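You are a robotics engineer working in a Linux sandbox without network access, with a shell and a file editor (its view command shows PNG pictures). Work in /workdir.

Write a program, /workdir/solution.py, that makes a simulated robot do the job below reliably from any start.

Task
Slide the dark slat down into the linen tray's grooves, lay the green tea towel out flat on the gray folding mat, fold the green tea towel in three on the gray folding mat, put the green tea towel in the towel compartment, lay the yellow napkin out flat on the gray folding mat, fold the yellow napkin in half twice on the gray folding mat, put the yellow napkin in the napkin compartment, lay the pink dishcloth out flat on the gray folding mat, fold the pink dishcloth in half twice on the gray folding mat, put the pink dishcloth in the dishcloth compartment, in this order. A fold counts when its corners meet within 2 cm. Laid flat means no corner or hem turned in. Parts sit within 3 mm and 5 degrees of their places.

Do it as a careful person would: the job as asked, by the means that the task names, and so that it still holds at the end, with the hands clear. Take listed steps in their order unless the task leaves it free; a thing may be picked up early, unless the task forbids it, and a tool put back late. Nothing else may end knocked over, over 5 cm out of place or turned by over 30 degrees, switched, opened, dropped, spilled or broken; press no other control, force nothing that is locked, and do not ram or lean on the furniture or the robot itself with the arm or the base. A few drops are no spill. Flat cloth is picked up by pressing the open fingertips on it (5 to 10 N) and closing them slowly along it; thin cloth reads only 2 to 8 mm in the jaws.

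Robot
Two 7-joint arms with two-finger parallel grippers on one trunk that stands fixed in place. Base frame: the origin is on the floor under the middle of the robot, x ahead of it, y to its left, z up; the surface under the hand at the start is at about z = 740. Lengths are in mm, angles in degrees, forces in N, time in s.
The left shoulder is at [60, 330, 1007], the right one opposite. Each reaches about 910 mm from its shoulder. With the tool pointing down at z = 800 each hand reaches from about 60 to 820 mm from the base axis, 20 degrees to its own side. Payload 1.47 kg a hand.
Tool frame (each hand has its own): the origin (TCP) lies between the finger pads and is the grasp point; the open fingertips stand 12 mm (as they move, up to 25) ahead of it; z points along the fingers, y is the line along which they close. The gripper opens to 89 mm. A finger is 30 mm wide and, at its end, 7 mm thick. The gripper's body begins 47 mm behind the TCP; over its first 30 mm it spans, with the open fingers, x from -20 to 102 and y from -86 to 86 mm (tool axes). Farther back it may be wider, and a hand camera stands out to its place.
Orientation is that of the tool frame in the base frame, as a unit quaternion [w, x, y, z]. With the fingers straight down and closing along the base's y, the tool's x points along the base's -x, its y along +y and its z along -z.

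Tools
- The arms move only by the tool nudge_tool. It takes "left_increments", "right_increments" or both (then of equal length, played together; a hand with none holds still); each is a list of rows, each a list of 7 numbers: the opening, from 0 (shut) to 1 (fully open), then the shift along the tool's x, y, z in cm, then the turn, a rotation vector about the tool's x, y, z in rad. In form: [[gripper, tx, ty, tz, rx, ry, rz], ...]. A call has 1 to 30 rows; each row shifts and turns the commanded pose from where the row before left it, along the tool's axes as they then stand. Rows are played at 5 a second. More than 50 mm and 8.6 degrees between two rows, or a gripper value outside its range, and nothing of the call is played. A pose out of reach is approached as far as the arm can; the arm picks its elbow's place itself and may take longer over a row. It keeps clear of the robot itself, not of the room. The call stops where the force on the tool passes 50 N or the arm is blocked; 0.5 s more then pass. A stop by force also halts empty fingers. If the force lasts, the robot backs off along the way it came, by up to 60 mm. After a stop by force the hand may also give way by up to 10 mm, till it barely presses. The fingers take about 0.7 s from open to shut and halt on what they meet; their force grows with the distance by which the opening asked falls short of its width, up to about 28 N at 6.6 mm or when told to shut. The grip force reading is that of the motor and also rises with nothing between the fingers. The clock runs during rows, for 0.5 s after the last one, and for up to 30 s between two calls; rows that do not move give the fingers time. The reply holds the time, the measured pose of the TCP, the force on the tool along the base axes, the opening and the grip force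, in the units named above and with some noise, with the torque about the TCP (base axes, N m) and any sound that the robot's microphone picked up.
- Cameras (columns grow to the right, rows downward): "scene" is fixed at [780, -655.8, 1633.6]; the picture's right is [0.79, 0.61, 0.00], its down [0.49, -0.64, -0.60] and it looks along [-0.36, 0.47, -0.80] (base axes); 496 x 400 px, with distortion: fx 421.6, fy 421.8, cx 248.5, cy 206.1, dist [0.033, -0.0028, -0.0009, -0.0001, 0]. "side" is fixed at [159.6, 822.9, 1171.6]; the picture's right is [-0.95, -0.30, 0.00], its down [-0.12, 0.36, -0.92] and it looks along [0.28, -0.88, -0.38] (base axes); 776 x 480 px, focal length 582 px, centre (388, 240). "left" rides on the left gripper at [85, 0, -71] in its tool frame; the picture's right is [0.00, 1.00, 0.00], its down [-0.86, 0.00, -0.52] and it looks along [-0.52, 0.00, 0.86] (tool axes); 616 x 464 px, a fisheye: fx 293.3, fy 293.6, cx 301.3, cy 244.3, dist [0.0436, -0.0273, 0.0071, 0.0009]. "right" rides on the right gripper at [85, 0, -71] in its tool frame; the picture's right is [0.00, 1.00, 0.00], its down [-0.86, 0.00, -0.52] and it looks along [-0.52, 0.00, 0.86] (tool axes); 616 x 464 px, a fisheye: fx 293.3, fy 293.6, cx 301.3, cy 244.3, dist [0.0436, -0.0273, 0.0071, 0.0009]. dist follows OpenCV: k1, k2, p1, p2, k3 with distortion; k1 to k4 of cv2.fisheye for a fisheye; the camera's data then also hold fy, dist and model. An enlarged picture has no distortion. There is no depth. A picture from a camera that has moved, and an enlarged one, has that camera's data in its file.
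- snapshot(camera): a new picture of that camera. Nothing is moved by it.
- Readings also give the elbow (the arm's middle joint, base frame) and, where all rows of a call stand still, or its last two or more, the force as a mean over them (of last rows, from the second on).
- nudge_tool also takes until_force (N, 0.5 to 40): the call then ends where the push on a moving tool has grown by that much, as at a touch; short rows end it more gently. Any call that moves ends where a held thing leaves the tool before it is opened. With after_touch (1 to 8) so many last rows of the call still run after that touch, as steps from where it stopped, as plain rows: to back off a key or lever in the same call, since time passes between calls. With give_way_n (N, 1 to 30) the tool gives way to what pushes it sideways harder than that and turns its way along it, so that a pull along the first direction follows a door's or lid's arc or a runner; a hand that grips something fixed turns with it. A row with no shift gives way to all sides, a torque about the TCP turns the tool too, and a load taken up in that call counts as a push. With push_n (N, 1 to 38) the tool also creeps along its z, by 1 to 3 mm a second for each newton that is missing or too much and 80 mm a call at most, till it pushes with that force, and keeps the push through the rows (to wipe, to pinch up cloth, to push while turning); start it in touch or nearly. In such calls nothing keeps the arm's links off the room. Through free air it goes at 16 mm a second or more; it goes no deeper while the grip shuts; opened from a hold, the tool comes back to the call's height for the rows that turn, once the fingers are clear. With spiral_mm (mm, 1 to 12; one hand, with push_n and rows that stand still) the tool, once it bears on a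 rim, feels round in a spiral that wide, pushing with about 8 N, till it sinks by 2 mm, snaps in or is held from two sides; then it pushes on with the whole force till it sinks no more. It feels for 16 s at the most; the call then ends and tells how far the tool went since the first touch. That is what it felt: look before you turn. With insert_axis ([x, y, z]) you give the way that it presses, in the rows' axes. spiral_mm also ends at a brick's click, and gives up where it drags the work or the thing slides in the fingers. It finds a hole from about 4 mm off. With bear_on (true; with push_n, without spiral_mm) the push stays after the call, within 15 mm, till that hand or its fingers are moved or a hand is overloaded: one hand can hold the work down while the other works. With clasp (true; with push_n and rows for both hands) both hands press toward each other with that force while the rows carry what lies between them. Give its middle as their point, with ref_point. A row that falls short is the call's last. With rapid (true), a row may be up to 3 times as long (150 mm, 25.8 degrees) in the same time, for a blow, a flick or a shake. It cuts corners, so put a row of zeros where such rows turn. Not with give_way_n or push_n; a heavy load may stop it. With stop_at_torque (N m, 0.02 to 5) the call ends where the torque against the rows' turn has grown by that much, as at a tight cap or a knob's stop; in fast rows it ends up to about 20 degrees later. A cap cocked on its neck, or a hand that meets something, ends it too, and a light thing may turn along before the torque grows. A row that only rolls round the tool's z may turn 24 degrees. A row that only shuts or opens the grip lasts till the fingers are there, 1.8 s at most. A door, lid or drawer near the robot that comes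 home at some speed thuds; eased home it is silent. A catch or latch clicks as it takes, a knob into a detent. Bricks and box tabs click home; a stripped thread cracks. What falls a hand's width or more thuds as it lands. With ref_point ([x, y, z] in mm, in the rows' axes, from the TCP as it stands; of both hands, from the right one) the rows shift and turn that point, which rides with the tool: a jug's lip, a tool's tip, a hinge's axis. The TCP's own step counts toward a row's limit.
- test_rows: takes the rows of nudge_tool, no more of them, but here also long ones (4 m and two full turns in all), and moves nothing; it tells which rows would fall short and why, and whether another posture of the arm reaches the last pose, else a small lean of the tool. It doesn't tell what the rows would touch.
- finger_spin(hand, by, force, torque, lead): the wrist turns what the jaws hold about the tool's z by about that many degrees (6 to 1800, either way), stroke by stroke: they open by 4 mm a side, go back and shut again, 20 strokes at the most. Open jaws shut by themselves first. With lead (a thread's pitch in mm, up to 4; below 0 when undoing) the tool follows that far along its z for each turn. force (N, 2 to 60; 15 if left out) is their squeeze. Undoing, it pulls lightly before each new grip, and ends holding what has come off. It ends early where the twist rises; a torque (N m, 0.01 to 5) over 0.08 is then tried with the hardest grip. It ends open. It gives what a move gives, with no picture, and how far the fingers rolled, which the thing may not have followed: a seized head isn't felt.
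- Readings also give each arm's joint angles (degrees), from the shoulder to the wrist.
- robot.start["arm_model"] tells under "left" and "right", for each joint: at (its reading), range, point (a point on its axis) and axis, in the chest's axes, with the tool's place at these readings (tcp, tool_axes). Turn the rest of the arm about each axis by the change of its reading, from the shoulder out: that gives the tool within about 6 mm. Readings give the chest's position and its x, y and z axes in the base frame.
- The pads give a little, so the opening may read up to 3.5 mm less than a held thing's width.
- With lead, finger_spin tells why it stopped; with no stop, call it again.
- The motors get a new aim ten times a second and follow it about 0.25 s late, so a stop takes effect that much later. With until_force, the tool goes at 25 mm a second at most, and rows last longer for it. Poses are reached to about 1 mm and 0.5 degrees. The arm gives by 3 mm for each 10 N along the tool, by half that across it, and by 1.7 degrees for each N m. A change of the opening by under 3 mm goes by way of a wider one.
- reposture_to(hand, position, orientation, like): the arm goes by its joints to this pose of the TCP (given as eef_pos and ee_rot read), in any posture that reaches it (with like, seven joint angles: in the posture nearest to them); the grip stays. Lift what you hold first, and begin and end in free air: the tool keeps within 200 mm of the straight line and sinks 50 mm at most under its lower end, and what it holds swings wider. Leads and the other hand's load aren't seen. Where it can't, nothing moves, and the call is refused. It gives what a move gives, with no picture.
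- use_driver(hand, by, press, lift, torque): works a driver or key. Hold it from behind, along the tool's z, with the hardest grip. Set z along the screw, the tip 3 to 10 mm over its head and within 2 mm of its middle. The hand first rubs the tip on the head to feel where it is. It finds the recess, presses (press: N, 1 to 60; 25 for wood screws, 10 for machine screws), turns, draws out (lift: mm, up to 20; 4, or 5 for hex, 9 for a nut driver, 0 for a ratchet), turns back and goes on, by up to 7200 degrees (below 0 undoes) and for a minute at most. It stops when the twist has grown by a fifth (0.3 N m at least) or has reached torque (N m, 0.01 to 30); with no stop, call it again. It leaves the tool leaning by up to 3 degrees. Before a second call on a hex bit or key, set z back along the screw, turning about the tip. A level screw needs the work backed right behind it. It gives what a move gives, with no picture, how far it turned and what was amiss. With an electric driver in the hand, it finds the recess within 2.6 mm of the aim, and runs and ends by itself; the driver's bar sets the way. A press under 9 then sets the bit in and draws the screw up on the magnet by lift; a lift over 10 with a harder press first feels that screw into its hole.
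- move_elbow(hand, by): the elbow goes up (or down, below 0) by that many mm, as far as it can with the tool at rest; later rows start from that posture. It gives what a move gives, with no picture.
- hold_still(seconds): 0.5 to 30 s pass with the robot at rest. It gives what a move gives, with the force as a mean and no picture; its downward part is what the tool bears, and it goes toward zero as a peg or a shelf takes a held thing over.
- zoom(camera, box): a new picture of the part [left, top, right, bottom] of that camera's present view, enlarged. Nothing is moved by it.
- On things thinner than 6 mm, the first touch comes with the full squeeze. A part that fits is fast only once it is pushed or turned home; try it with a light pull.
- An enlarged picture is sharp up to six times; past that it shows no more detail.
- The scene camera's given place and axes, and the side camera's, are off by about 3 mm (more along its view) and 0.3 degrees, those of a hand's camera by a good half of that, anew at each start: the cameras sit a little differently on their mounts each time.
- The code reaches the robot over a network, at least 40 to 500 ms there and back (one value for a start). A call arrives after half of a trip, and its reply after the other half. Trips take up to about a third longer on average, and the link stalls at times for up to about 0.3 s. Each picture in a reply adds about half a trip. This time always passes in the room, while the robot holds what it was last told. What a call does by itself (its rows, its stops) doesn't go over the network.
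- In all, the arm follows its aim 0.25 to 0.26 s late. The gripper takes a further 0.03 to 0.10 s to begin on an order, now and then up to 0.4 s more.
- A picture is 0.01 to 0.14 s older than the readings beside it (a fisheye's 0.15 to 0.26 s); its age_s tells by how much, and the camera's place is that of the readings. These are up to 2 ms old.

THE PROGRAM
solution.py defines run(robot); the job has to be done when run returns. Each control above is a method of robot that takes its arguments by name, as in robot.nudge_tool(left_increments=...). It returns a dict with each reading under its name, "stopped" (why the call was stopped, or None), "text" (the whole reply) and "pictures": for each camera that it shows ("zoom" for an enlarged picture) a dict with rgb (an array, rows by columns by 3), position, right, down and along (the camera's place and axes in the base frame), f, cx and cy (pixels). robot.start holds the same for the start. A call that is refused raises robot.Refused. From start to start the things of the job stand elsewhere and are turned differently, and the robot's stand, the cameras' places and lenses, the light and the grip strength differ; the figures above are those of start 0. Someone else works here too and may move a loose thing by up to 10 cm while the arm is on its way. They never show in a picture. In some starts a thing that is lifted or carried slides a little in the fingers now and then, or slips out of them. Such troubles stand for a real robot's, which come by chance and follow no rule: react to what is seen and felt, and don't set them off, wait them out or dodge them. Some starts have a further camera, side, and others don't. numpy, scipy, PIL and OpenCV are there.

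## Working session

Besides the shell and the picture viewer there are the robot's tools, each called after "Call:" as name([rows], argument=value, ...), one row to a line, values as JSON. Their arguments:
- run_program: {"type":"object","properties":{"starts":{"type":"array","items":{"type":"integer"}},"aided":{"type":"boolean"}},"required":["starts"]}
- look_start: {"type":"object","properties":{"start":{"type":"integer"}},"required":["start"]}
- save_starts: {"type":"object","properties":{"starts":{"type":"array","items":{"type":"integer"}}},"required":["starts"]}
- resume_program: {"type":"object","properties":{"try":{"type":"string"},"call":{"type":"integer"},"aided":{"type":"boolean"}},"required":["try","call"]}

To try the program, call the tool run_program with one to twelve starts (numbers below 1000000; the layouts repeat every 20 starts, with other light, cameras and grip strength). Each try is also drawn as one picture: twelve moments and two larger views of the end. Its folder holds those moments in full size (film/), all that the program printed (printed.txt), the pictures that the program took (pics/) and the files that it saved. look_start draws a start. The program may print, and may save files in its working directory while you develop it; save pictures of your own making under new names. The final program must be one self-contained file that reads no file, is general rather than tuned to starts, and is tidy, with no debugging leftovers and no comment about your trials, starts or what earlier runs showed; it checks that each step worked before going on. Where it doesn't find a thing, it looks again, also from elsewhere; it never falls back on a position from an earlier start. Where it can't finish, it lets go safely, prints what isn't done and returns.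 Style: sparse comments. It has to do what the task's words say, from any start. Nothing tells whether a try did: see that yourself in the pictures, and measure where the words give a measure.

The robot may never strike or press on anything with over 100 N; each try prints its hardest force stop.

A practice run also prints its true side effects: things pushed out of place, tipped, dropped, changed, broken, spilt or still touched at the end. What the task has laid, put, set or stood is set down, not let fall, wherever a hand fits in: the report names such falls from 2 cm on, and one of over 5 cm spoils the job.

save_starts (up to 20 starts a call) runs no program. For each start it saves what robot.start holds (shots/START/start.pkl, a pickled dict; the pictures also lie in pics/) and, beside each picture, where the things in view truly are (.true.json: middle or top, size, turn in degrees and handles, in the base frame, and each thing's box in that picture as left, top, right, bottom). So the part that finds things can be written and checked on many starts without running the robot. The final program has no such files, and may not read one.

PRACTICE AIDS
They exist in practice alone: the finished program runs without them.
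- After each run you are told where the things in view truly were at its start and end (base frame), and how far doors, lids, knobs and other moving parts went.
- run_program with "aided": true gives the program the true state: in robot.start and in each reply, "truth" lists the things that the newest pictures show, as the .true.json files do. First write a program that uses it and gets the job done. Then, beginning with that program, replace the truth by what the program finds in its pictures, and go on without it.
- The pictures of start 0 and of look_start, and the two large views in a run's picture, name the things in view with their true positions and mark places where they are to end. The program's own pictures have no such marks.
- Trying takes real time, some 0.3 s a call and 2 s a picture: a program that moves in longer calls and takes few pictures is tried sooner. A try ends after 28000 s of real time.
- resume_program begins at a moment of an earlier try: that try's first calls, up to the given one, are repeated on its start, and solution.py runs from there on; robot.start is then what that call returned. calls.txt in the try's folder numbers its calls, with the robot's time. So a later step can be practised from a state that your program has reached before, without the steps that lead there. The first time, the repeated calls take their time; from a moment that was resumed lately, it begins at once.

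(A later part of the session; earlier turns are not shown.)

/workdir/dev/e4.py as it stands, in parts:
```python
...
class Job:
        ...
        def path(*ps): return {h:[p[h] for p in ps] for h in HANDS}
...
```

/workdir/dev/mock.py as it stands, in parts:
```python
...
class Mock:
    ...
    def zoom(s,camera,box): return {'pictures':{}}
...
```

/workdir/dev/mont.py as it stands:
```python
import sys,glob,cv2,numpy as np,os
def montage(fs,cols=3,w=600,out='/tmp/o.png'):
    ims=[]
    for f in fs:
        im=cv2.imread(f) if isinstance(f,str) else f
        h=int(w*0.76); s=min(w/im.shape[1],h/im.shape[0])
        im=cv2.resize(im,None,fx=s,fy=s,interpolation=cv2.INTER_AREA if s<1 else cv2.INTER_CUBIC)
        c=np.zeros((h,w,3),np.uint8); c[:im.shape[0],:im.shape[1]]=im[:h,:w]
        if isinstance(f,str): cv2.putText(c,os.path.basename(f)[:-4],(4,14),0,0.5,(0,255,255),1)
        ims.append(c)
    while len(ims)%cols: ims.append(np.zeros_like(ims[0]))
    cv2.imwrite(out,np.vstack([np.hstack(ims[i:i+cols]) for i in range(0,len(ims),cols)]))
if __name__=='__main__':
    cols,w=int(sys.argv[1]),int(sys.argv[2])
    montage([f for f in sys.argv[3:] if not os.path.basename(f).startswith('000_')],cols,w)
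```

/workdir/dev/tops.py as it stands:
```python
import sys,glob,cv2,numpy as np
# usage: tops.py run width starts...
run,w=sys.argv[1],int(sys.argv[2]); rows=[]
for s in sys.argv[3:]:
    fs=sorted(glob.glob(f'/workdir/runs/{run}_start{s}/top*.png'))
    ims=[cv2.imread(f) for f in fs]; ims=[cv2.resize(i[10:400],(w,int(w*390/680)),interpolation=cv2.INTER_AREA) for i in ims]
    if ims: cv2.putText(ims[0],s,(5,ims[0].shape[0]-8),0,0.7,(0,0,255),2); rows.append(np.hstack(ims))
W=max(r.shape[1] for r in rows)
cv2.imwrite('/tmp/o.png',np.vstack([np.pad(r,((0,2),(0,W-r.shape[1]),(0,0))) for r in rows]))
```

Call:
run_program(starts=[0,1,2,3,4,5,6,7,8,9,10,11], aided=true)

```text
start 0: the program ran to its end; ended at 152 s after 72 calls; force stops 0; side effects: none; picture: runs/006_start0/film.png
truly, at the start (base frame, mm): dark slat middle [469.0, -489.0, 773.0], turned -6.0 degrees; green tea towel middle [374.0, -418.0, 758.0]; gray folding mat top [401.0, -70.0, 743.0], turned -90.0 degrees; towel compartment top [652.0, -314.0, 746.0], turned -90.0 degrees; yellow napkin middle [387.0, 293.0, 759.0]; napkin compartment top [652.0, -53.0, 746.0], turned -90.0 degrees; pink dishcloth middle [540.0, 346.0, 756.0]; dishcloth compartment top [652.0, 131.0, 746.0], turned -90.0 degrees; linen tray middle [652.0, -130.0, 761.0], turned -90.0 degrees; slat stand middle [469.0, -489.0, 751.0], turned -6.0 degrees
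truly, at the end (base frame, mm): dark slat middle [469.0, -489.0, 773.0], turned -6.0 degrees; green tea towel middle [410.0, -71.0, 745.0]; gray folding mat top [401.0, -70.0, 743.0], turned -90.0 degrees; towel compartment top [656.0, -314.0, 746.0], turned -90.0 degrees; yellow napkin middle [387.0, 293.0, 759.0]; napkin compartment top [657.0, -53.0, 746.0], turned -90.0 degrees; pink dishcloth middle [540.0, 346.0, 756.0]; dishcloth compartment top [657.0, 131.0, 746.0], turned -90.0 degrees; linen tray middle [656.0, -130.0, 761.0], turned -90.0 degrees; slat stand middle [469.0, -489.0, 751.0], turned -6.0 degrees

start 1: the program crashed; ended at 92 s after 41 calls; force stops 0; side effects: none; picture: runs/006_start1/film.png
truly, at the start (base frame, mm): dark slat middle [500.0, -452.0, 773.0], turned 17.0 degrees; green tea towel middle [374.0, -418.0, 758.0]; gray folding mat top [401.0, -70.0, 743.0], turned -90.0 degrees; towel compartment top [652.0, -314.0, 746.0], turned -90.0 degrees; yellow napkin middle [387.0, 293.0, 759.0]; napkin compartment top [652.0, -53.0, 746.0], turned -90.0 degrees; pink dishcloth middle [540.0, 346.0, 756.0]; dishcloth compartment top [652.0, 131.0, 746.0], turned -90.0 degrees; linen tray middle [652.0, -130.0, 761.0], turned -90.0 degrees; slat stand middle [500.0, -452.0, 751.0], turned 17.0 degrees
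truly, at the end (base frame, mm): dark slat middle [500.0, -452.0, 773.0], turned 17.0 degrees; green tea towel middle [374.0, -418.0, 758.0]; gray folding mat top [401.0, -70.0, 743.0], turned -90.0 degrees; towel compartment top [652.0, -314.0, 746.0], turned -90.0 degrees; yellow napkin middle [393.0, -75.0, 758.0]; napkin compartment top [652.0, -53.0, 746.0], turned -90.0 degrees; pink dishcloth middle [541.0, 347.0, 756.0]; dishcloth compartment top [652.0, 131.0, 746.0], turned -90.0 degrees
stopped in row 3 (left hand): the held thing left the tool; 
lost
the left hand fell short
Traceback (most recent call last):
  File "solution.py", line 700, in run
    sh=j.flatten(name,h,xy)
  File "solution.py", line 618, in flatten
    sh=s.look(name)
  File "solution.py", line 474, in look
    s.rig.travel({h:reaching(h,s.over(h,xy)),OTHER[h]:s.park(OTHER[h])},rest=1)
    ~~~~~~~~~~~~^^^^^^^^^^^^^^^^^^^^^^^^^^^^^^^^^^^^^^^^^^^^^^^^^^^^^^^^^^^^^^^
  File "solution.py", line 198, in travel
    self.go(paths, step=70.0, turn=20.0, rest=rest, rapid=True)
    ~~~~~~~^^^^^^^^^^^^^^^^^^^^^^^^^^^^^^^^^^^^^^^^^^^^^^^^^^^^
  File "solution.py", line 194, in go
    raise Setback(why)
<run_path>.Setback: the right hand fell short

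start 2: the program ran to its end; ended at 176 s after 94 calls; force stops 0; side effects: none; picture: runs/006_start2/film.png
truly, at the start (base frame, mm): dark slat middle [499.0, -445.0, 773.0], turned -2.0 degrees; green tea towel middle [374.0, -418.0, 758.0]; gray folding mat top [401.0, -70.0, 743.0], turned -90.0 degrees; towel compartment top [652.0, -314.0, 746.0], turned -90.0 degrees; yellow napkin middle [387.0, 293.0, 759.0]; napkin compartment top [652.0, -53.0, 746.0], turned -90.0 degrees; pink dishcloth middle [540.0, 346.0, 756.0]; dishcloth compartment top [652.0, 131.0, 746.0], turned -90.0 degrees; linen tray middle [652.0, -130.0, 761.0], turned -90.0 degrees; slat stand middle [499.0, -445.0, 751.0], turned -2.0 degrees
truly, at the end (base frame, mm): dark slat middle [499.0, -445.0, 773.0], turned -2.0 degrees; green tea towel middle [374.0, -418.0, 758.0]; gray folding mat top [401.0, -70.0, 743.0], turned -90.0 degrees; towel compartment top [652.0, -314.0, 746.0], turned -90.0 degrees; yellow napkin middle [387.0, 293.0, 759.0]; napkin compartment top [652.0, -53.0, 746.0], turned -90.0 degrees; pink dishcloth middle [607.0, 134.0, 766.0]; dishcloth compartment top [652.0, 131.0, 746.0], turned -90.0 degrees; slat stand middle [499.0, -445.0, 751.0], turned -2.0 degrees; linen tray middle [652.0, -130.0, 761.0], turned -90.0 degrees

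start 3: the program ran to its end; ended at 131 s after 58 calls; force stops 0; side effects: none; picture: runs/006_start3/film.png
truly, at the start (base frame, mm): dark slat middle [469.0, -459.0, 773.0], turned 10.0 degrees; green tea towel middle [374.0, -418.0, 758.0]; gray folding mat top [401.0, -70.0, 743.0], turned -90.0 degrees; towel compartment top [652.0, -314.0, 746.0], turned -90.0 degrees; yellow napkin middle [387.0, 293.0, 759.0]; napkin compartment top [652.0, -53.0, 746.0], turned -90.0 degrees; pink dishcloth middle [540.0, 346.0, 756.0]; dishcloth compartment top [652.0, 131.0, 746.0], turned -90.0 degrees; linen tray middle [652.0, -130.0, 761.0], turned -90.0 degrees
truly, at the end (base frame, mm): dark slat middle [469.0, -459.0, 773.0], turned 10.0 degrees; green tea towel middle [403.0, -82.0, 745.0]; gray folding mat top [401.0, -70.0, 743.0], turned -90.0 degrees; towel compartment top [655.0, -314.0, 746.0], turned -90.0 degrees; yellow napkin middle [387.0, 293.0, 759.0]; napkin compartment top [656.0, -53.0, 746.0], turned -90.0 degrees; pink dishcloth middle [540.0, 346.0, 756.0]; dishcloth compartment top [656.0, 131.0, 746.0], turned -90.0 degrees

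start 4: the program ran to its end; ended at 144 s after 74 calls; force stops 1, the hardest at 50 N; side effects: none; picture: runs/006_start4/film.png
truly, at the start (base frame, mm): dark slat middle [481.0, -468.0, 773.0], turned -5.0 degrees; green tea towel middle [374.0, -418.0, 758.0]; gray folding mat top [401.0, -70.0, 743.0], turned -90.0 degrees; towel compartment top [652.0, -314.0, 746.0], turned -90.0 degrees; yellow napkin middle [387.0, 293.0, 759.0]; napkin compartment top [652.0, -53.0, 746.0], turned -90.0 degrees; pink dishcloth middle [540.0, 346.0, 756.0]; dishcloth compartment top [652.0, 131.0, 746.0], turned -90.0 degrees; linen tray middle [652.0, -130.0, 761.0], turned -90.0 degrees; slat stand middle [481.0, -468.0, 751.0], turned -5.0 degrees
truly, at the end (base frame, mm): dark slat middle [481.0, -468.0, 773.0], turned -5.0 degrees; green tea towel middle [374.0, -418.0, 758.0]; gray folding mat top [401.0, -70.0, 743.0], turned -90.0 degrees; towel compartment top [652.0, -314.0, 746.0], turned -90.0 degrees; yellow napkin middle [388.0, -35.0, 749.0]; napkin compartment top [652.0, -53.0, 746.0], turned -90.0 degrees; pink dishcloth middle [541.0, 347.0, 756.0]; dishcloth compartment top [652.0, 131.0, 746.0], turned -90.0 degrees; linen tray middle [652.0, -130.0, 761.0], turned -90.0 degrees
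lost
stopped in row 13 (left hand): the force on the tool passed

start 5: the program ran to its end; ended at 139 s after 74 calls; force stops 0; side effects: none; picture: runs/006_start5/film.png
truly, at the start (base frame, mm): dark slat middle [477.0, -496.0, 773.0], turned -18.0 degrees; green tea towel middle [374.0, -418.0, 758.0]; gray folding mat top [401.0, -70.0, 743.0], turned -90.0 degrees; towel compartment top [652.0, -314.0, 746.0], turned -90.0 degrees; yellow napkin middle [387.0, 293.0, 759.0]; napkin compartment top [652.0, -53.0, 746.0], turned -90.0 degrees; pink dishcloth middle [540.0, 346.0, 756.0]; dishcloth compartment top [652.0, 131.0, 746.0], turned -90.0 degrees; linen tray middle [652.0, -130.0, 761.0], turned -90.0 degrees; slat stand middle [477.0, -496.0, 751.0], turned -18.0 degrees
truly, at the end (base frame, mm): dark slat middle [477.0, -496.0, 773.0], turned -18.0 degrees; green tea towel middle [374.0, -418.0, 758.0]; gray folding mat top [401.0, -70.0, 743.0], turned -90.0 degrees; towel compartment top [652.0, -314.0, 746.0], turned -90.0 degrees; yellow napkin middle [387.0, 293.0, 759.0]; napkin compartment top [652.0, -53.0, 746.0], turned -90.0 degrees; pink dishcloth middle [599.0, 130.0, 769.0]; dishcloth compartment top [652.0, 131.0, 746.0], turned -90.0 degrees; slat stand middle [477.0, -496.0, 751.0], turned -18.0 degrees; linen tray middle [652.0, -130.0, 761.0], turned -90.0 degrees

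start 6: the program ran to its end; ended at 141 s after 74 calls; force stops 0; side effects: none; picture: runs/006_start6/film.png
truly, at the start (base frame, mm): dark slat middle [486.0, -482.0, 773.0], turned 18.0 degrees; green tea towel middle [374.0, -418.0, 758.0]; gray folding mat top [401.0, -70.0, 743.0], turned -90.0 degrees; towel compartment top [652.0, -314.0, 746.0], turned -90.0 degrees; yellow napkin middle [387.0, 293.0, 759.0]; napkin compartment top [652.0, -53.0, 746.0], turned -90.0 degrees; pink dishcloth middle [540.0, 346.0, 756.0]; dishcloth compartment top [652.0, 131.0, 746.0], turned -90.0 degrees; linen tray middle [652.0, -130.0, 761.0], turned -90.0 degrees; slat stand middle [486.0, -482.0, 751.0], turned 18.0 degrees
truly, at the end (base frame, mm): dark slat middle [486.0, -482.0, 773.0], turned 18.0 degrees; green tea towel middle [652.0, -309.0, 751.0]; gray folding mat top [401.0, -70.0, 743.0], turned -90.0 degrees; towel compartment top [657.0, -314.0, 746.0], turned -90.0 degrees; yellow napkin middle [387.0, 293.0, 759.0]; napkin compartment top [657.0, -53.0, 746.0], turned -90.0 degrees; pink dishcloth middle [540.0, 346.0, 756.0]; dishcloth compartment top [657.0, 131.0, 746.0], turned -90.0 degrees; slat stand middle [486.0, -482.0, 751.0], turned 18.0 degrees; linen tray middle [657.0, -130.0, 761.0], turned -90.0 degrees

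start 7: the program ran to its end; ended at 138 s after 70 calls; force stops 0; side effects: none; picture: runs/006_start7/film.png
truly, at the start (base frame, mm): dark slat middle [476.0, -466.0, 773.0], turned -8.0 degrees; green tea towel middle [374.0, -418.0, 758.0]; gray folding mat top [401.0, -70.0, 743.0], turned -90.0 degrees; towel compartment top [652.0, -314.0, 746.0], turned -90.0 degrees; yellow napkin middle [387.0, 293.0, 759.0]; napkin compartment top [652.0, -53.0, 746.0], turned -90.0 degrees; pink dishcloth middle [540.0, 346.0, 756.0]; dishcloth compartment top [652.0, 131.0, 746.0], turned -90.0 degrees; linen tray middle [652.0, -130.0, 761.0], turned -90.0 degrees; slat stand middle [476.0, -466.0, 751.0], turned -8.0 degrees
truly, at the end (base frame, mm): dark slat middle [476.0, -466.0, 773.0], turned -8.0 degrees; green tea towel middle [374.0, -418.0, 757.0]; gray folding mat top [401.0, -70.0, 743.0], turned -90.0 degrees; towel compartment top [653.0, -314.0, 746.0], turned -90.0 degrees; yellow napkin middle [407.0, -58.0, 745.0]; napkin compartment top [652.0, -53.0, 746.0], turned -90.0 degrees; pink dishcloth middle [541.0, 347.0, 756.0]; dishcloth compartment top [652.0, 131.0, 746.0], turned -90.0 degrees; linen tray middle [653.0, -130.0, 761.0], turned -90.0 degrees; slat stand middle [476.0, -466.0, 751.0], turned -8.0 degrees
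stopped in row 15 (right hand): the held thing left the tool

start 8: the program ran to its end; ended at 138 s after 67 calls; force stops 0; side effects: none; picture: runs/006_start8/film.png
truly, at the start (base frame, mm): dark slat middle [491.0, -445.0, 773.0], turned -8.0 degrees; green tea towel middle [374.0, -418.0, 758.0]; gray folding mat top [401.0, -70.0, 743.0], turned -90.0 degrees; towel compartment top [652.0, -314.0, 746.0], turned -90.0 degrees; yellow napkin middle [387.0, 293.0, 759.0]; napkin compartment top [652.0, -53.0, 746.0], turned -90.0 degrees; pink dishcloth middle [540.0, 346.0, 756.0]; dishcloth compartment top [652.0, 131.0, 746.0], turned -90.0 degrees; linen tray middle [652.0, -130.0, 761.0], turned -90.0 degrees; slat stand middle [491.0, -445.0, 751.0], turned -8.0 degrees
truly, at the end (base frame, mm): dark slat middle [491.0, -445.0, 773.0], turned -8.0 degrees; green tea towel middle [374.0, -418.0, 758.0]; gray folding mat top [401.0, -70.0, 743.0], turned -90.0 degrees; towel compartment top [642.0, -315.0, 746.0], turned -91.0 degrees; yellow napkin middle [386.0, 295.0, 759.0]; napkin compartment top [646.0, -54.0, 746.0], turned -91.0 degrees; pink dishcloth middle [395.0, -49.0, 748.0]; dishcloth compartment top [648.0, 130.0, 746.0], turned -91.0 degrees; linen tray middle [645.0, -131.0, 761.0], turned -91.0 degrees
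stopped in row 14 (left hand): the arm was blocked (hand on 
empty pinch

start 9: the program ran to its end; ended at 108 s after 59 calls; force stops 2, the hardest at 50 N; side effects: none; picture: runs/006_start9/film.png
truly, at the start (base frame, mm): dark slat middle [457.0, -454.0, 773.0], turned 0.0 degrees; green tea towel middle [374.0, -418.0, 758.0]; gray folding mat top [401.0, -70.0, 743.0], turned -90.0 degrees; towel compartment top [652.0, -314.0, 746.0], turned -90.0 degrees; yellow napkin middle [387.0, 293.0, 759.0]; napkin compartment top [652.0, -53.0, 746.0], turned -90.0 degrees; pink dishcloth middle [540.0, 346.0, 756.0]; dishcloth compartment top [652.0, 131.0, 746.0], turned -90.0 degrees; linen tray middle [652.0, -130.0, 761.0], turned -90.0 degrees; slat stand middle [457.0, -454.0, 751.0], turned 0.0 degrees
truly, at the end (base frame, mm): dark slat middle [457.0, -454.0, 773.0], turned 0.0 degrees; green tea towel middle [374.0, -418.0, 758.0]; gray folding mat top [401.0, -70.0, 743.0], turned -90.0 degrees; towel compartment top [652.0, -314.0, 746.0], turned -90.0 degrees; yellow napkin middle [411.0, -75.0, 745.0]; napkin compartment top [652.0, -53.0, 746.0], turned -90.0 degrees; pink dishcloth middle [540.0, 347.0, 755.0]; dishcloth compartment top [652.0, 131.0, 746.0], turned -90.0 degrees; linen tray middle [652.0, -130.0, 761.0], turned -90.0 degrees; slat stand middle [457.0, -454.0, 751.0], turned 0.0 degrees
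stopped in row 14 (left hand): the arm was blocked (hand on 
stopped in row 4 (right hand): the force on the tool passed 
stopped in row 6 (right hand): the force on the tool passed

start 10: the program crashed; ended at 73 s after 38 calls; force stops 0; side effects: none; picture: runs/006_start10/film.png
truly, at the start (base frame, mm): dark slat middle [485.0, -435.0, 773.0], turned -1.0 degrees; green tea towel middle [374.0, -418.0, 758.0]; gray folding mat top [401.0, -70.0, 743.0], turned -90.0 degrees; towel compartment top [652.0, -314.0, 746.0], turned -90.0 degrees; yellow napkin middle [387.0, 293.0, 759.0]; napkin compartment top [652.0, -53.0, 746.0], turned -90.0 degrees; pink dishcloth middle [540.0, 346.0, 756.0]; dishcloth compartment top [652.0, 131.0, 746.0], turned -90.0 degrees; linen tray middle [652.0, -130.0, 761.0], turned -90.0 degrees
truly, at the end (base frame, mm): dark slat middle [485.0, -435.0, 773.0], turned -1.0 degrees; green tea towel middle [374.0, -418.0, 758.0]; gray folding mat top [401.0, -70.0, 743.0], turned -90.0 degrees; towel compartment top [652.0, -314.0, 746.0], turned -90.0 degrees; yellow napkin middle [406.0, -123.0, 749.0]; napkin compartment top [652.0, -53.0, 746.0], turned -90.0 degrees; pink dishcloth middle [540.0, 346.0, 756.0]; dishcloth compartment top [652.0, 131.0, 746.0], turned -90.0 degrees; linen tray middle [652.0, -130.0, 761.0], turned -90.0 degrees
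stopped in row 7 (right hand): the held thing left the tool;
empty pinch
lost
Traceback (most recent call last):
  File "solution.py", line 700, in run
    sh=j.flatten(name,h,xy)
  File "solution.py", line 618, in flatten
    sh=s.look(name)
  File "solution.py", line 474, in look
    s.rig.travel({h:reaching(h,s.over(h,xy)),OTHER[h]:s.park(OTHER[h])},rest=1)
    ~~~~~~~~~~~~^^^^^^^^^^^^^^^^^^^^^^^^^^^^^^^^^^^^^^^^^^^^^^^^^^^^^^^^^^^^^^^
  File "solution.py", line 198, in travel
    self.go(paths, step=70.0, turn=20.0, rest=rest, rapid=True)
    ~~~~~~~^^^^^^^^^^^^^^^^^^^^^^^^^^^^^^^^^^^^^^^^^^^^^^^^^^^^
  File "solution.py", line 194, in go
    raise Setback(why)
<run_path>.Setback: the right hand fell short

start 11: the program crashed; ended at 103 s after 37 calls; force stops 1, the hardest at 58 N; side effects: none; picture: runs/006_start11/film.png
truly, at the start (base frame, mm): dark slat middle [491.0, -431.0, 773.0], turned -7.0 degrees; green tea towel middle [374.0, -418.0, 758.0]; gray folding mat top [401.0, -70.0, 743.0], turned -90.0 degrees; towel compartment top [652.0, -314.0, 746.0], turned -90.0 degrees; yellow napkin middle [387.0, 293.0, 759.0]; napkin compartment top [652.0, -53.0, 746.0], turned -90.0 degrees; pink dishcloth middle [540.0, 346.0, 756.0]; dishcloth compartment top [652.0, 131.0, 746.0], turned -90.0 degrees; linen tray middle [652.0, -130.0, 761.0], turned -90.0 degrees; slat stand middle [491.0, -431.0, 751.0], turned -7.0 degrees
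truly, at the end (base frame, mm): dark slat middle [491.0, -431.0, 773.0], turned -7.0 degrees; green tea towel middle [374.0, -418.0, 758.0]; gray folding mat top [401.0, -70.0, 743.0], turned -90.0 degrees; towel compartment top [652.0, -314.0, 746.0], turned -90.0 degrees; yellow napkin middle [399.0, -105.0, 749.0]; napkin compartment top [652.0, -53.0, 746.0], turned -90.0 degrees; pink dishcloth middle [541.0, 347.0, 755.0]; dishcloth compartment top [652.0, 131.0, 746.0], turned -90.0 degrees
the left hand fell short
Traceback (most recent call last):
  File "solution.py", line 700, in run
    sh=j.flatten(name,h,xy)
  File "solution.py", line 618, in flatten
    sh=s.look(name)
  File "solution.py", line 474, in look
    s.rig.travel({h:reaching(h,s.over(h,xy)),OTHER[h]:s.park(OTHER[h])},rest=1)
    ~~~~~~~~~~~~^^^^^^^^^^^^^^^^^^^^^^^^^^^^^^^^^^^^^^^^^^^^^^^^^^^^^^^^^^^^^^^
  File "solution.py", line 198, in travel
    self.go(paths, step=70.0, turn=20.0, rest=rest, rapid=True)
    ~~~~~~~^^^^^^^^^^^^^^^^^^^^^^^^^^^^^^^^^^^^^^^^^^^^^^^^^^^^
  File "solution.py", line 194, in go
    raise Setback(why)
<run_path>.Setback: the left hand fell short
```

```bash
cd /workdir; sed -i 's/rows.append(np.hstack(ims))/rows+=[np.hstack(ims[k:k+1900\/\/w]) for k in range(0,len(ims),1900\/\/w)]/' dev/tops.py; python3 dev/tops.py 006 235 0 3 6 2 5 8; grep -h PROBE runs/006_start11/log.txt | cut -c1-200
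```

```text
PROBE ('out', 0) [403. -24. 798.] [ 401. -123.  798.] gap 99 the left hand fell short
PROBE ('out', 10) [404. -38. 799.] [ 401. -102.  797.] gap 64 None
PROBE ('out', 20) [403. -45. 800.] [400. -94. 801.] gap 49 None
PROBE one in [416.   5. 800.] [ 407. -139.  798.] gap 144 stopped in row 13 (left hand): the force on the tool passed its limit at 58 N (the readings are from after the stop) (hand on the other arm); 
PROBE ('to0', 790) [512. -69. 789.] [283. -71. 788.] gap 229 None
PROBE ('+y', 790) [513. 279. 795.] [283. 279. 781.] gap 230 None
PROBE ('-y', 790) [ 514. -290.  816.] [ 285. -291.  824.] gap 229 None
PROBE ('to0', 1150) [ 513.  -78. 1151.] [ 285.  -62. 1150.] gap 229 None
PROBE ('+y', 1150) [ 518.  272. 1156.] [ 283.  285. 1142.] gap 235 None
PROBE ('-y', 1150) [ 517. -294. 1172.] [ 283. -282. 1182.] gap 235 None
PROBE nearfar gap [475. -55. 795.] [337. -62. 787.] gap 138 stopped in row 10 (left hand): the arm was blocked (hand on the other arm); the commanded pose is now the measured one
```

View /tmp/o.png

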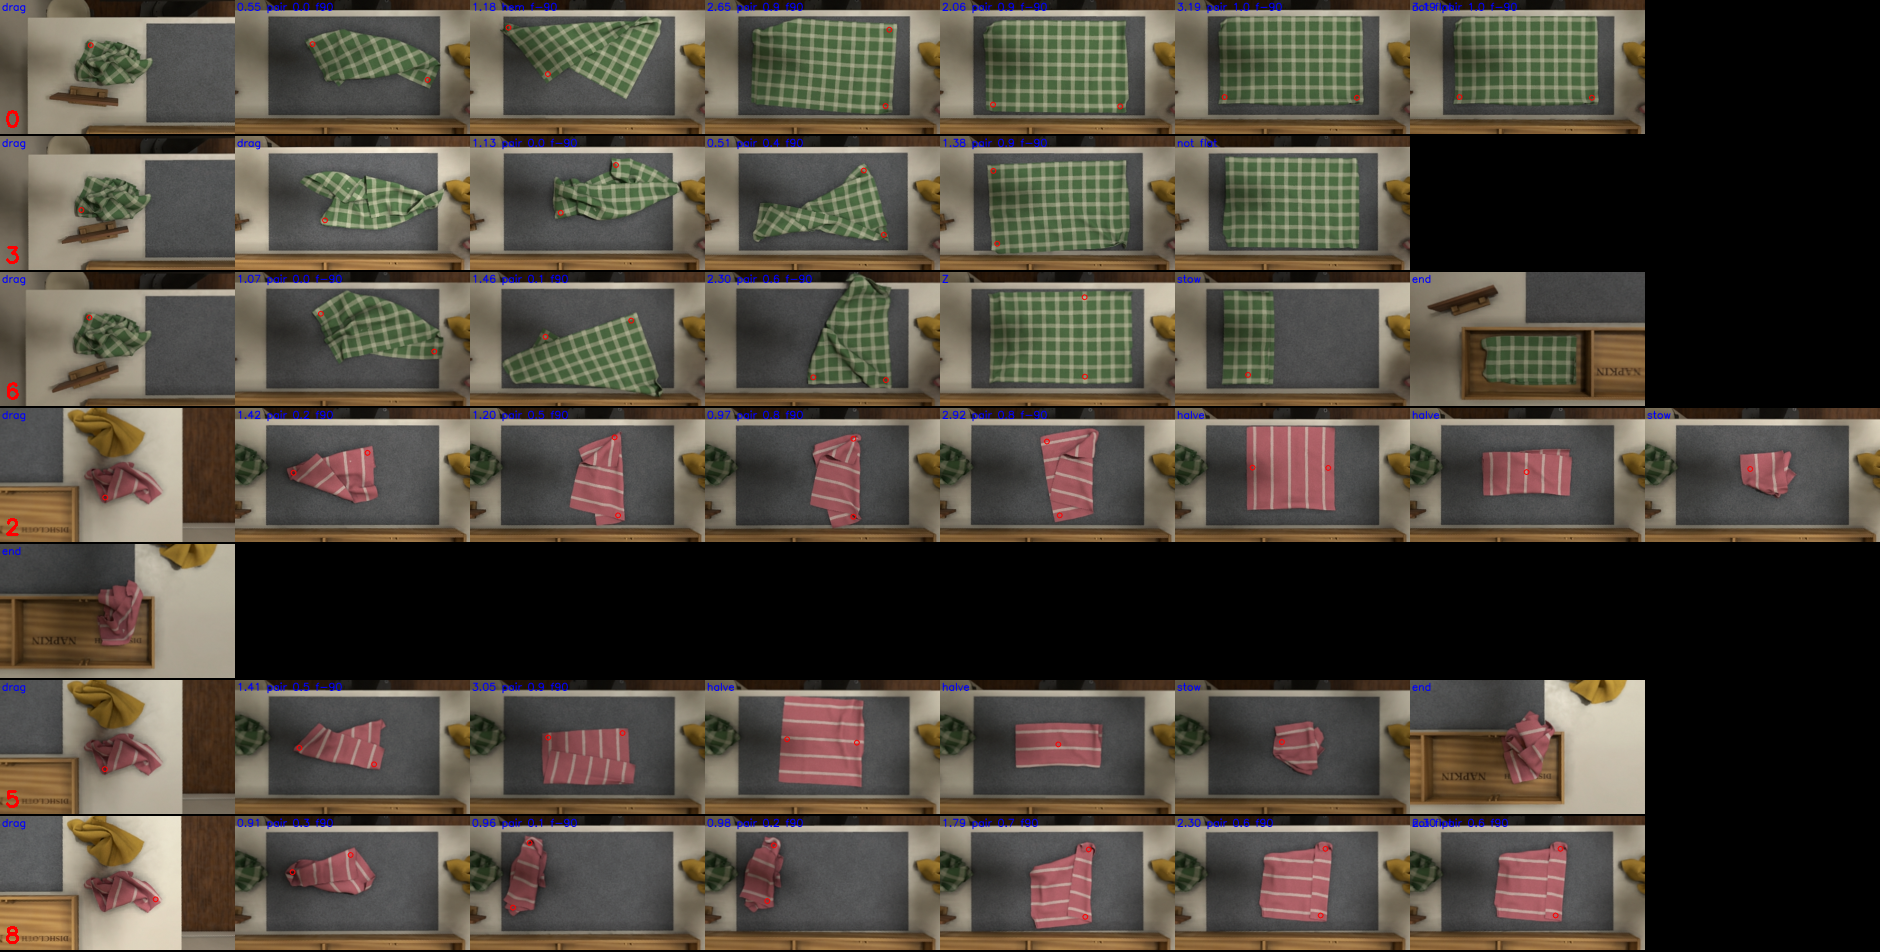

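```bash
cd /workdir; python3 dev/tops.py 006 235 1 4 7 9 10 11; cp /tmp/o.png /tmp/o1.png; python3 - <<'E'
import sys,glob,cv2; sys.path.insert(0,'/workdir/dev')
from mont import montage
R='/workdir/runs/006_start'
fs=[cv2.imread(R+'6/top05.png')[20:340,40:340],cv2.imread(R+'6/top06.png')[100:420,120:540]]+sorted(glob.glob(R+'6/pics/*zoom.png'))
fs+=[cv2.imread(R+'2/top06.png')[80:320,180:500],cv2.imread(R+'2/top07.png')[80:320,180:500]]+sorted(glob.glob(R+'2/pics/*zoom.png'))[:3]
fs+=[cv2.imread(R+'5/top04.png')[80:320,180:500],cv2.imread(R+'5/top05.png')[80:320,180:500]]+sorted(glob.glob(R+'5/pics/*zoom.png'))[:3]
montage(fs,5,370)
E
for s in 0 3 6 2 5 7 9; do echo == $s; grep -E "LOOK|STRETCH|EMPTY|SETBACK" runs/006_start$s/log.txt | cut -c1-100 | tail -9; done
```

```text
== 0
LOOK 2 green area 65147.0 True quad [484. 132. 300. 258.] misfit 30.9 [359. -88.] [([275.0, -309.0],
STRETCH 186.61717109702462 True 2.1 2.4
LOOK 3 green area 106499.0 True quad [253. 409. 272. 416.] misfit 31.7 [401. -69.] [([288.0, -258.0]
STRETCH 229.14332618350778 True 3.1 2.3
LOOK 4 green area 110939.0 True quad [268. 413. 271. 410.] misfit 21.3 [404. -75.] [([271.0, -252.0]
STRETCH 368.75919882858057 True 2.2 2.2
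LOOK 5 green area 107410.0 True quad [415. 255. 415. 262.] misfit 17.3 [388. -75.] [([259.0, -258.0]
EMPTY ['right']
STRETCH 392.63748744920144 True 3.3 8.5
== 3
LOOK 1 green area 44486.0 True quad [177. 352. 147. 409.] misfit 82.8 [409. -36.] [([344.0, -226.0],
LOOK 2 green area 43373.0 True quad [270. 162. 394. 175.] misfit 61.0 [375.  -9.] [([275.0, -1.0], 9
STRETCH 357.3690393419429 False 1.6 2.5
LOOK 3 green area 47450.0 True quad [ 45. 406. 245. 410.] misfit 36.5 [451. -87.] [([405.0, -254.0],
STRETCH 221.1425594881341 True 1.8 2.9
LOOK 4 green area 104163.0 True quad [401. 264. 401. 254.] misfit 12.7 [415. -65.] [([294.0, -271.0]
EMPTY ['left', 'right']
STRETCH 214.39964024827748 True 1.9 2.4
LOOK 5 green area 103870.0 True quad [264. 397. 265. 386.] misfit 13.5 [405. -72.] [([269.0, -267.0]
== 6
LOOK 2 green area 68708.0 True quad [ 69. 462. 251. 402.] misfit 27.9 [468. -99.] [([373.0, -199.0],
EMPTY ['right']
STRETCH 265.6398160406761 True 2.3 3.2
LOOK 3 green area 59003.0 True quad [352. 261. 287. 125.] misfit 19.0 [385.  30.] [([210.0, 19.0], 1
STRETCH 224.03802621967992 True 2.3 2.2
LOOK 4 green area 110444.0 True quad [411. 262. 411. 272.] misfit 6.1 [400. -59.] [([275.0, -273.0],
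EMPTY ['left']
LOOK 5 green area 41075.0 True quad [275. 150. 272. 147.] misfit 3.9 [ 401. -197.] [([263.0, -271.0]
LOOK 6 green area 36630.0 True quad [134. 257. 144. 268.] misfit 8.9 [ 658. -306.] [([600.0, -450.0]
== 2
LOOK 3 pink area 33275.0 True quad [136. 252. 146. 270.] misfit 61.5 [426. -30.] [([316.0, -95.0], 1
STRETCH 246.15161945861573 True 2.0 3.3
LOOK 4 pink area 36691.0 True quad [174. 260. 108. 262.] misfit 10.5 [406. -34.] [([293.0, -123.0], 
STRETCH 225.5512464132638 True 2.7 2.5
LOOK 5 pink area 63438.0 True quad [259. 245. 256. 242.] misfit 4.9 [385. -76.] [([263.0, -205.0], 9
EMPTY ['left']
LOOK 6 pink area 34211.0 True quad [125. 256. 136. 262.] misfit 6.3 [398. -73.] [([339.0, -203.0], 9
LOOK 7 pink area 17230.0 True quad [157.  98. 134. 142.] misfit 18.0 [399. -62.] [([334.0, -14.0], 1
LOOK 8 pink area 18961.0 True quad [140. 165.  90. 194.] misfit 31.7 [607. 136.] [([520.0, 121.0], 1
== 5
STRETCH 235.53295686232414 True 2.3 2.7
LOOK 2 pink area 42237.0 True quad [250. 152. 272. 172.] misfit 9.3 [436. -73.] [([364.0, -204.0], 9
EMPTY ['left', 'right']
STRETCH 219.07254654945075 True 2.8 2.8
LOOK 3 pink area 61840.0 True quad [255. 247. 255. 235.] misfit 4.8 [389. -72.] [([256.0, -181.0], 9
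EMPTY ['right']
LOOK 4 pink area 32636.0 True quad [256. 129. 251. 126.] misfit 6.3 [398. -67.] [([338.0, -194.0], 9
LOOK 5 pink area 18426.0 True quad [100. 137. 172. 152.] misfit 29.0 [402. -56.] [([343.0, -122.0], 
LOOK 6 pink area 21157.0 True quad [230. 117. 167. 134.] misfit 43.1 [599. 126.] [([530.0, 95.0], 15
== 7
LOOK 2 yellow area 24401.0 True quad [111. 218. 132. 207.] misfit 23.9 [ 467. -278.] [([374.0, -332.
STRETCH 229.732303478547 True 2.2 2.0
LOOK 3 yellow area 42689.0 True quad [208. 239. 141. 267.] misfit 11.0 [443. -47.] [([338.0, -157.0]
EMPTY ['left']
STRETCH 229.53767554965629 True 1.7 1.9
LOOK 4 yellow area 62253.0 True quad [239. 254. 235. 270.] misfit 18.5 [398. -76.] [([261.0, -196.0]
STRETCH 237.4167027506995 True 3.2 1.6
LOOK 5 yellow area 55993.0 True quad [253. 219. 270. 209.] misfit 15.6 [391. -63.] [([251.0, -161.0]
STRETCH 211.5940618424271 True 1.8 2.1
== 9
SETBACK stopped in row 14 (left hand): the arm was blocked (hand on something outside); the commande
LOOK 2 yellow area 35488.0 False quad [129. 320. 184. 293.] misfit 101.3 [ 545. -130.] [([430.0, -22
LOOK 3 yellow area 35953.0 True quad [240. 150. 130. 388.] misfit 36.7 [407. -13.] [([305.0, -176.0]
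EMPTY ['right']
STRETCH 228.27718073790518 True 1.7 2.1
LOOK 4 yellow area 66229.0 True quad [267. 248. 258. 257.] misfit 14.8 [407. -75.] [([287.0, -211.0]
SETBACK stopped in row 4 (right hand): the force on the tool passed its limit at 50 N (the readings 
LOOK 5 yellow area 65933.0 True quad [265. 254. 243. 267.] misfit 16.7 [413. -72.] [([290.0, -211.0]
SETBACK stopped in row 6 (right hand): the force on the tool passed its limit at 50 N (the readings 
```

View /tmp/o1.png

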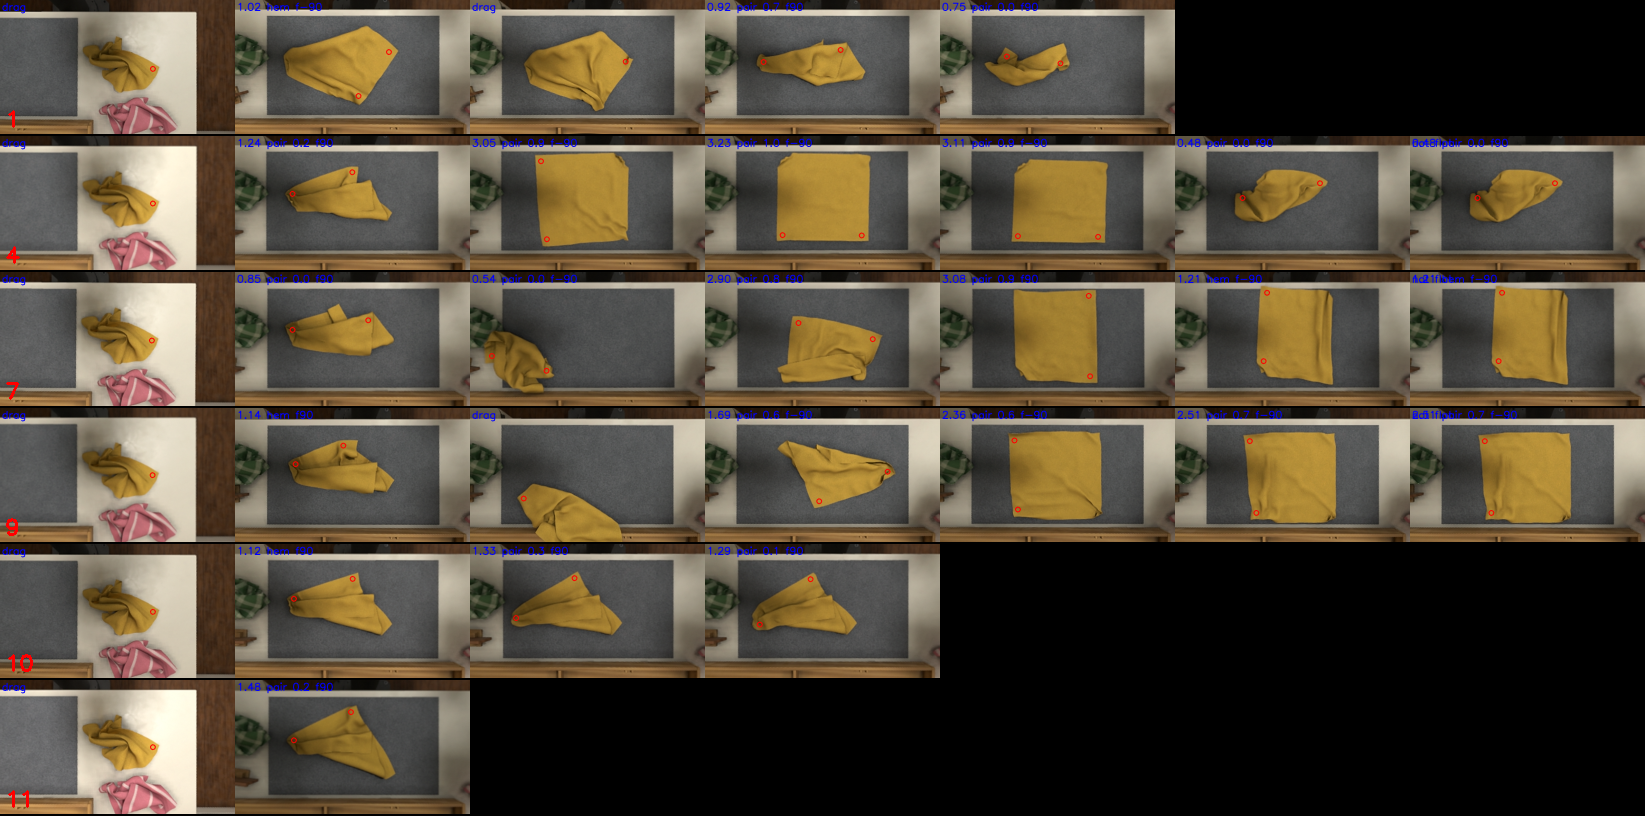

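View /tmp/o.png

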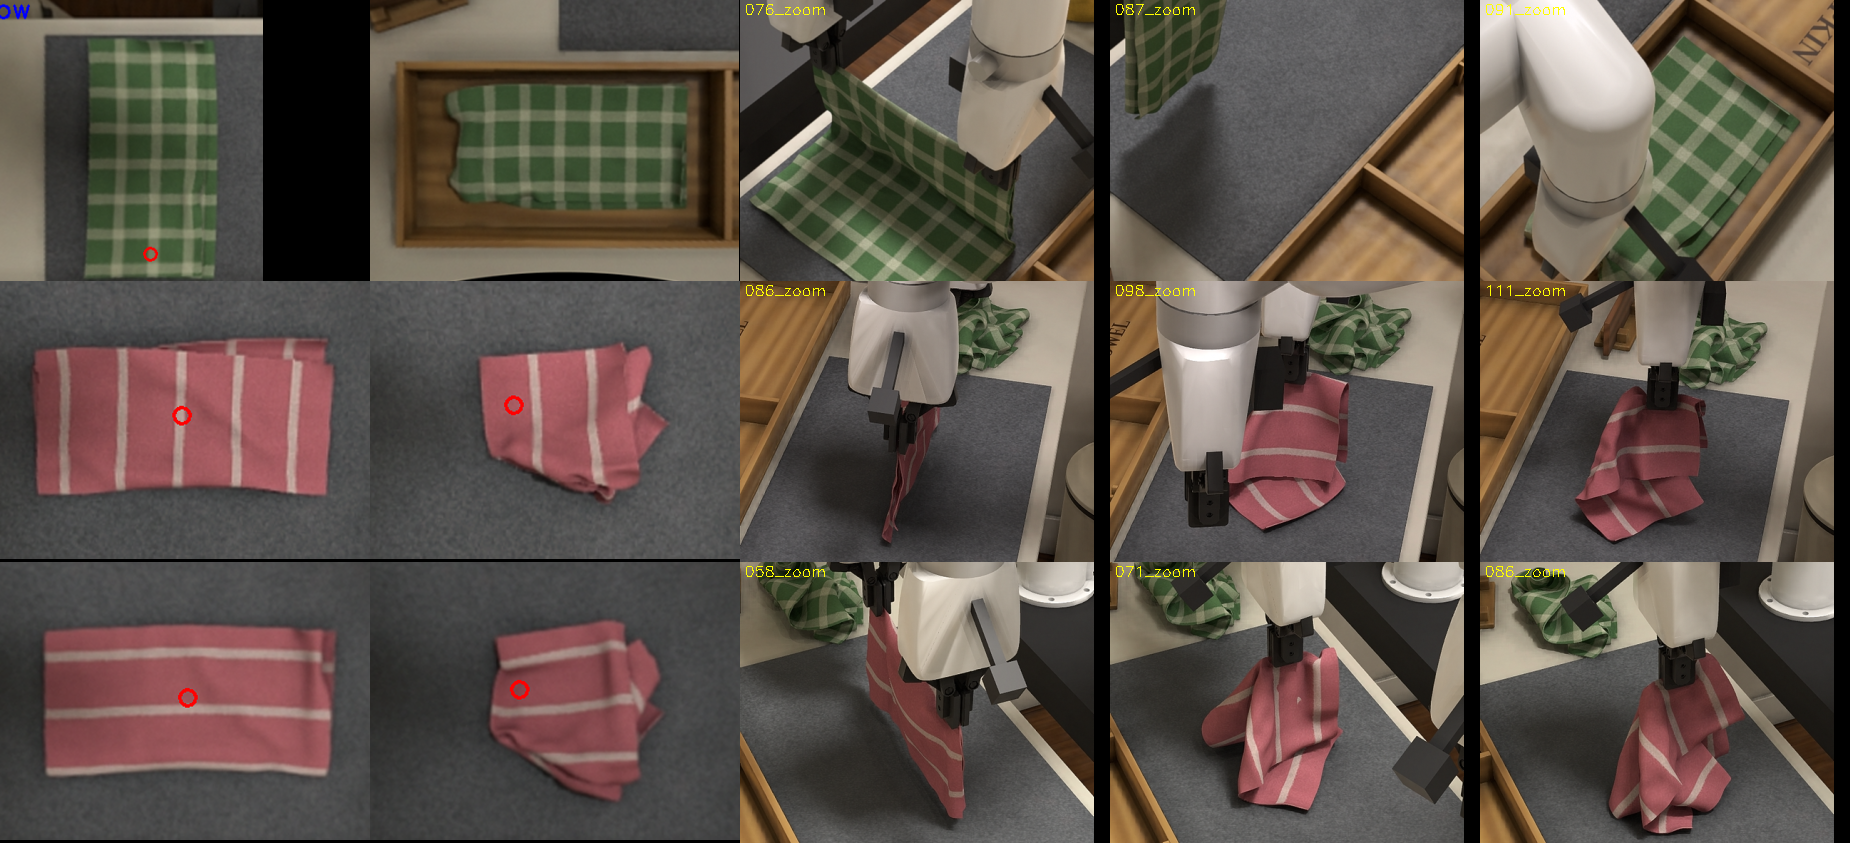

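```bash
cd /workdir; python3 - <<'E'
import sys,glob,cv2; sys.path.insert(0,'/workdir/dev')
from mont import montage
R='/workdir/runs/006_start'
def c(s,n,x,y,r=50):
    im=cv2.imread(R+'%d/top%02d.png'%(s,n)); u=int(y+70+340); v=int(x-201)
    return im[max(v-r*3//4,0):v+r*3//4,u-r:u+r]
fs=[c(0,3,280,-260),c(0,4,275,-260),c(0,5,270,-260),c(3,4,510,110),c(3,5,510,-240),c(4,2,280,50),c(4,2,510,60),c(4,3,270,-180),c(4,3,270,50),c(4,4,280,-190),c(4,4,285,50),c(7,4,510,-180),c(7,5,500,-170),c(9,4,510,50),c(9,5,510,50)]
montage(fs,5,300)
E
for s in 1 8 9 10 11 4 7; do echo == $s; grep -B1 -E "STOP" runs/006_start$s/log.txt | grep -v -E "changed by|^--" | grep -A0 STOP | cut -c1-330 | head -4; done
```

```text
== 1
  34.0 n7 l [327, 4, 951, 145, 7, -5, 0] err [33.5, 28.3, -160.5, -0.3] F [-2.8, -3.7, -0.3] w 0.0 q [-1, 3, 45, 146, -8, 23, 16] | r [453, -82, 951, -215, -7, 5, 0] err [41.9, 34.9, -152.6, -0.9] F [1.3, 1.7, 4.7] w 1.6 q [29, 22, 1, 113, 10, 48, 58] STOP stopped in row 3 (left hand): the held thing left the tool; the commanded
--
  87.6 n11 l [400, -29, 951, 83, -1, -8, 0] err [13.7, 5.4, -2.7, 0.9] F [2.6, 21.7, 0.6] w 2.4 q [-31, 1, 72, 118, 12, 56, -62] | r [380, -180, 951, -97, 1, 8, 0] err [-0.6, -4.5, 0.4, -0.9] F [-3.8, -20.8, -1.9] w 1.7 q [49, -32, -28, 144, -5, 59, -55] STOP the left hand fell short // chest axes: [[1.0, 0.0, 0.0], [0.0, 1.0, 0
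--
== 8
  36.6 n14 l [487, -258, 983, 0, 5, -13, 0] err [-23.1, -5.5, -25.8, 1.5] F [1.5, -0.2, 1.8] w 4.1 q [45, 52, 26, 42, -20, 81, -117] | r [315, -258, 983, -180, 4, 0, 0] err [-2.7, 10.6, -2.9, 5.9] F [0.7, 0.1, 1.2] w 3.4 q [32, -45, -6, 148, -10, 76, 24] STOP stopped in row 14 (left hand): the arm was blocked (hand on the other 
== 9
  43.7 n14 l [549, 33, 750, 180, 0, 0, 0] err [2.9, -26.1, 33.2, -1.3] F [0.7, -0.4, 2.5] w 2.1 q [-10, 45, 52, 100, -43, 53, 58] | r [253, 33, 750, -180, 0, 0, 0] err [0.8, 0.7, -0.2, 0.0] F [0.9, -0.7, -0.2] w 0.7 q [-87, -12, 150, 141, 12, 29, 53] STOP stopped in row 14 (left hand): the arm was blocked (hand on something outs
--
  95.5 n4 l [505, -184, 741, 184, 0, 0, 0] err [0.5, -0.1, 3.7, -0.4] F [0.4, 0.9, 3.6] w 2.3 q [-113, -60, 150, 65, 29, 62, 39] | r [304, -194, 742, -179, 0, 0, 0] err [0.3, -2.9, 2.4, 0.1] F [-0.3, -0.5, 1.0] w 0.0 q [-96, 17, 116, 166, -36, 27, 52] STOP stopped in row 4 (right hand): the force on the tool passed its limit at 
--
== 10
  28.9 n7 l [361, -29, 951, 109, 1, -2, 0] err [3.7, 5.2, -10.0, 3.5] F [0.8, 2.1, -0.3] w 0.2 q [30, -2, 17, 120, 4, 60, -22] | r [419, -195, 951, -71, -1, 2, 0] err [-2.7, -5.7, -9.7, 2.7] F [0.7, 0.5, 1.0] w 0.0 q [40, -21, -21, 137, -4, 60, -90] STOP stopped in row 7 (right hand): the held thing left the tool; the commanded 
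--
  72.5 n9 r [331, -70, 1040, -180, 12, 0, 89] err [7.7, 9.1, -2.3, -3.2] F [0.3, -0.2, -0.3] w 88.3 q [16, -26, 27, 126, 3, 72, 44] | l [400, 290, 980, 200, 0, 0, 40] err [1.5, -0.7, 0.9, -0.2] F [0.3, -0.2, 0.1] w 40.5 q [3, -26, 3, 136, 2, 70, 25] STOP the right hand fell short // chest axes: [[1.0, 0.0001, 0.0], [-0.0001, 1.0
== 11
  8.9 n15 l [400, -45, 800, 270, 0, 0, 0] err [3.4, 21.4, -2.4, 0.0] F [-3.0, 24.7, 1.6] w 0.2 q [24, 16, 22, 125, -6, 38, 140] | r [400, -95, 800, -270, 0, 0, 0] err [0.9, -27.9, -1.8, -0.8] F [3.1, -24.8, -2.9] w 0.0 q [-106, -1, 136, 144, 6, 35, 116] STOP the left hand fell short // chest axes: [[1.0, 0.0, 0.0], [0.0, 1.0, 0.
--
  16.0 n2 l [400, 40, 800, 270, 0, -20, 0] err [-5.7, -10.2, 6.0, 0.0] F [0.0, -0.9, 0.1] w 0.2 q [10, 4, 28, 142, 27, 27, 104] | r [400, -180, 800, -270, 0, 20, 0] err [0.0, 9.6, 3.5, 0.8] F [-0.1, -0.9, 0.4] w 0.0 q [-114, 10, 132, 153, 19, 29, 90] STOP the left hand fell short // chest axes: [[1.0, 0.0, 0.0], [0.0, 1.0, 0.0],
--
== 4
  142.2 n14 l [542, 33, 750, 180, 0, 0, 0] err [-2.2, -44.7, 31.4, -0.3] F [-2.6, 1.1, 1.2] w 1.7 q [0, 43, 44, 96, -35, 55, 57] | r [260, 33, 750, -180, 0, 0, 0] err [-1.8, -40.9, 27.1, 0.0] F [0.4, -0.6, 0.0] w 1.8 q [51, 1, 7, 147, 0, 32, 58] STOP stopped in row 13 (left hand): the force on the tool passed its limit at 50 N (
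== 7
  34.7 n15 l [525, -265, 998, 180, 12, -16, 0] err [-12.6, 26.0, -4.7, 7.3] F [-0.1, 0.0, -1.3] w 1.4 q [23, 49, 56, 58, -44, 72, 76] | r [277, -265, 998, -180, 0, 0, 0] err [10.2, 6.7, -2.9, 7.3] F [0.4, 0.2, -0.5] w 0.0 q [29, -50, -8, 147, -6, 82, 17] STOP stopped in row 15 (right hand): the held thing left the tool; the comm
```

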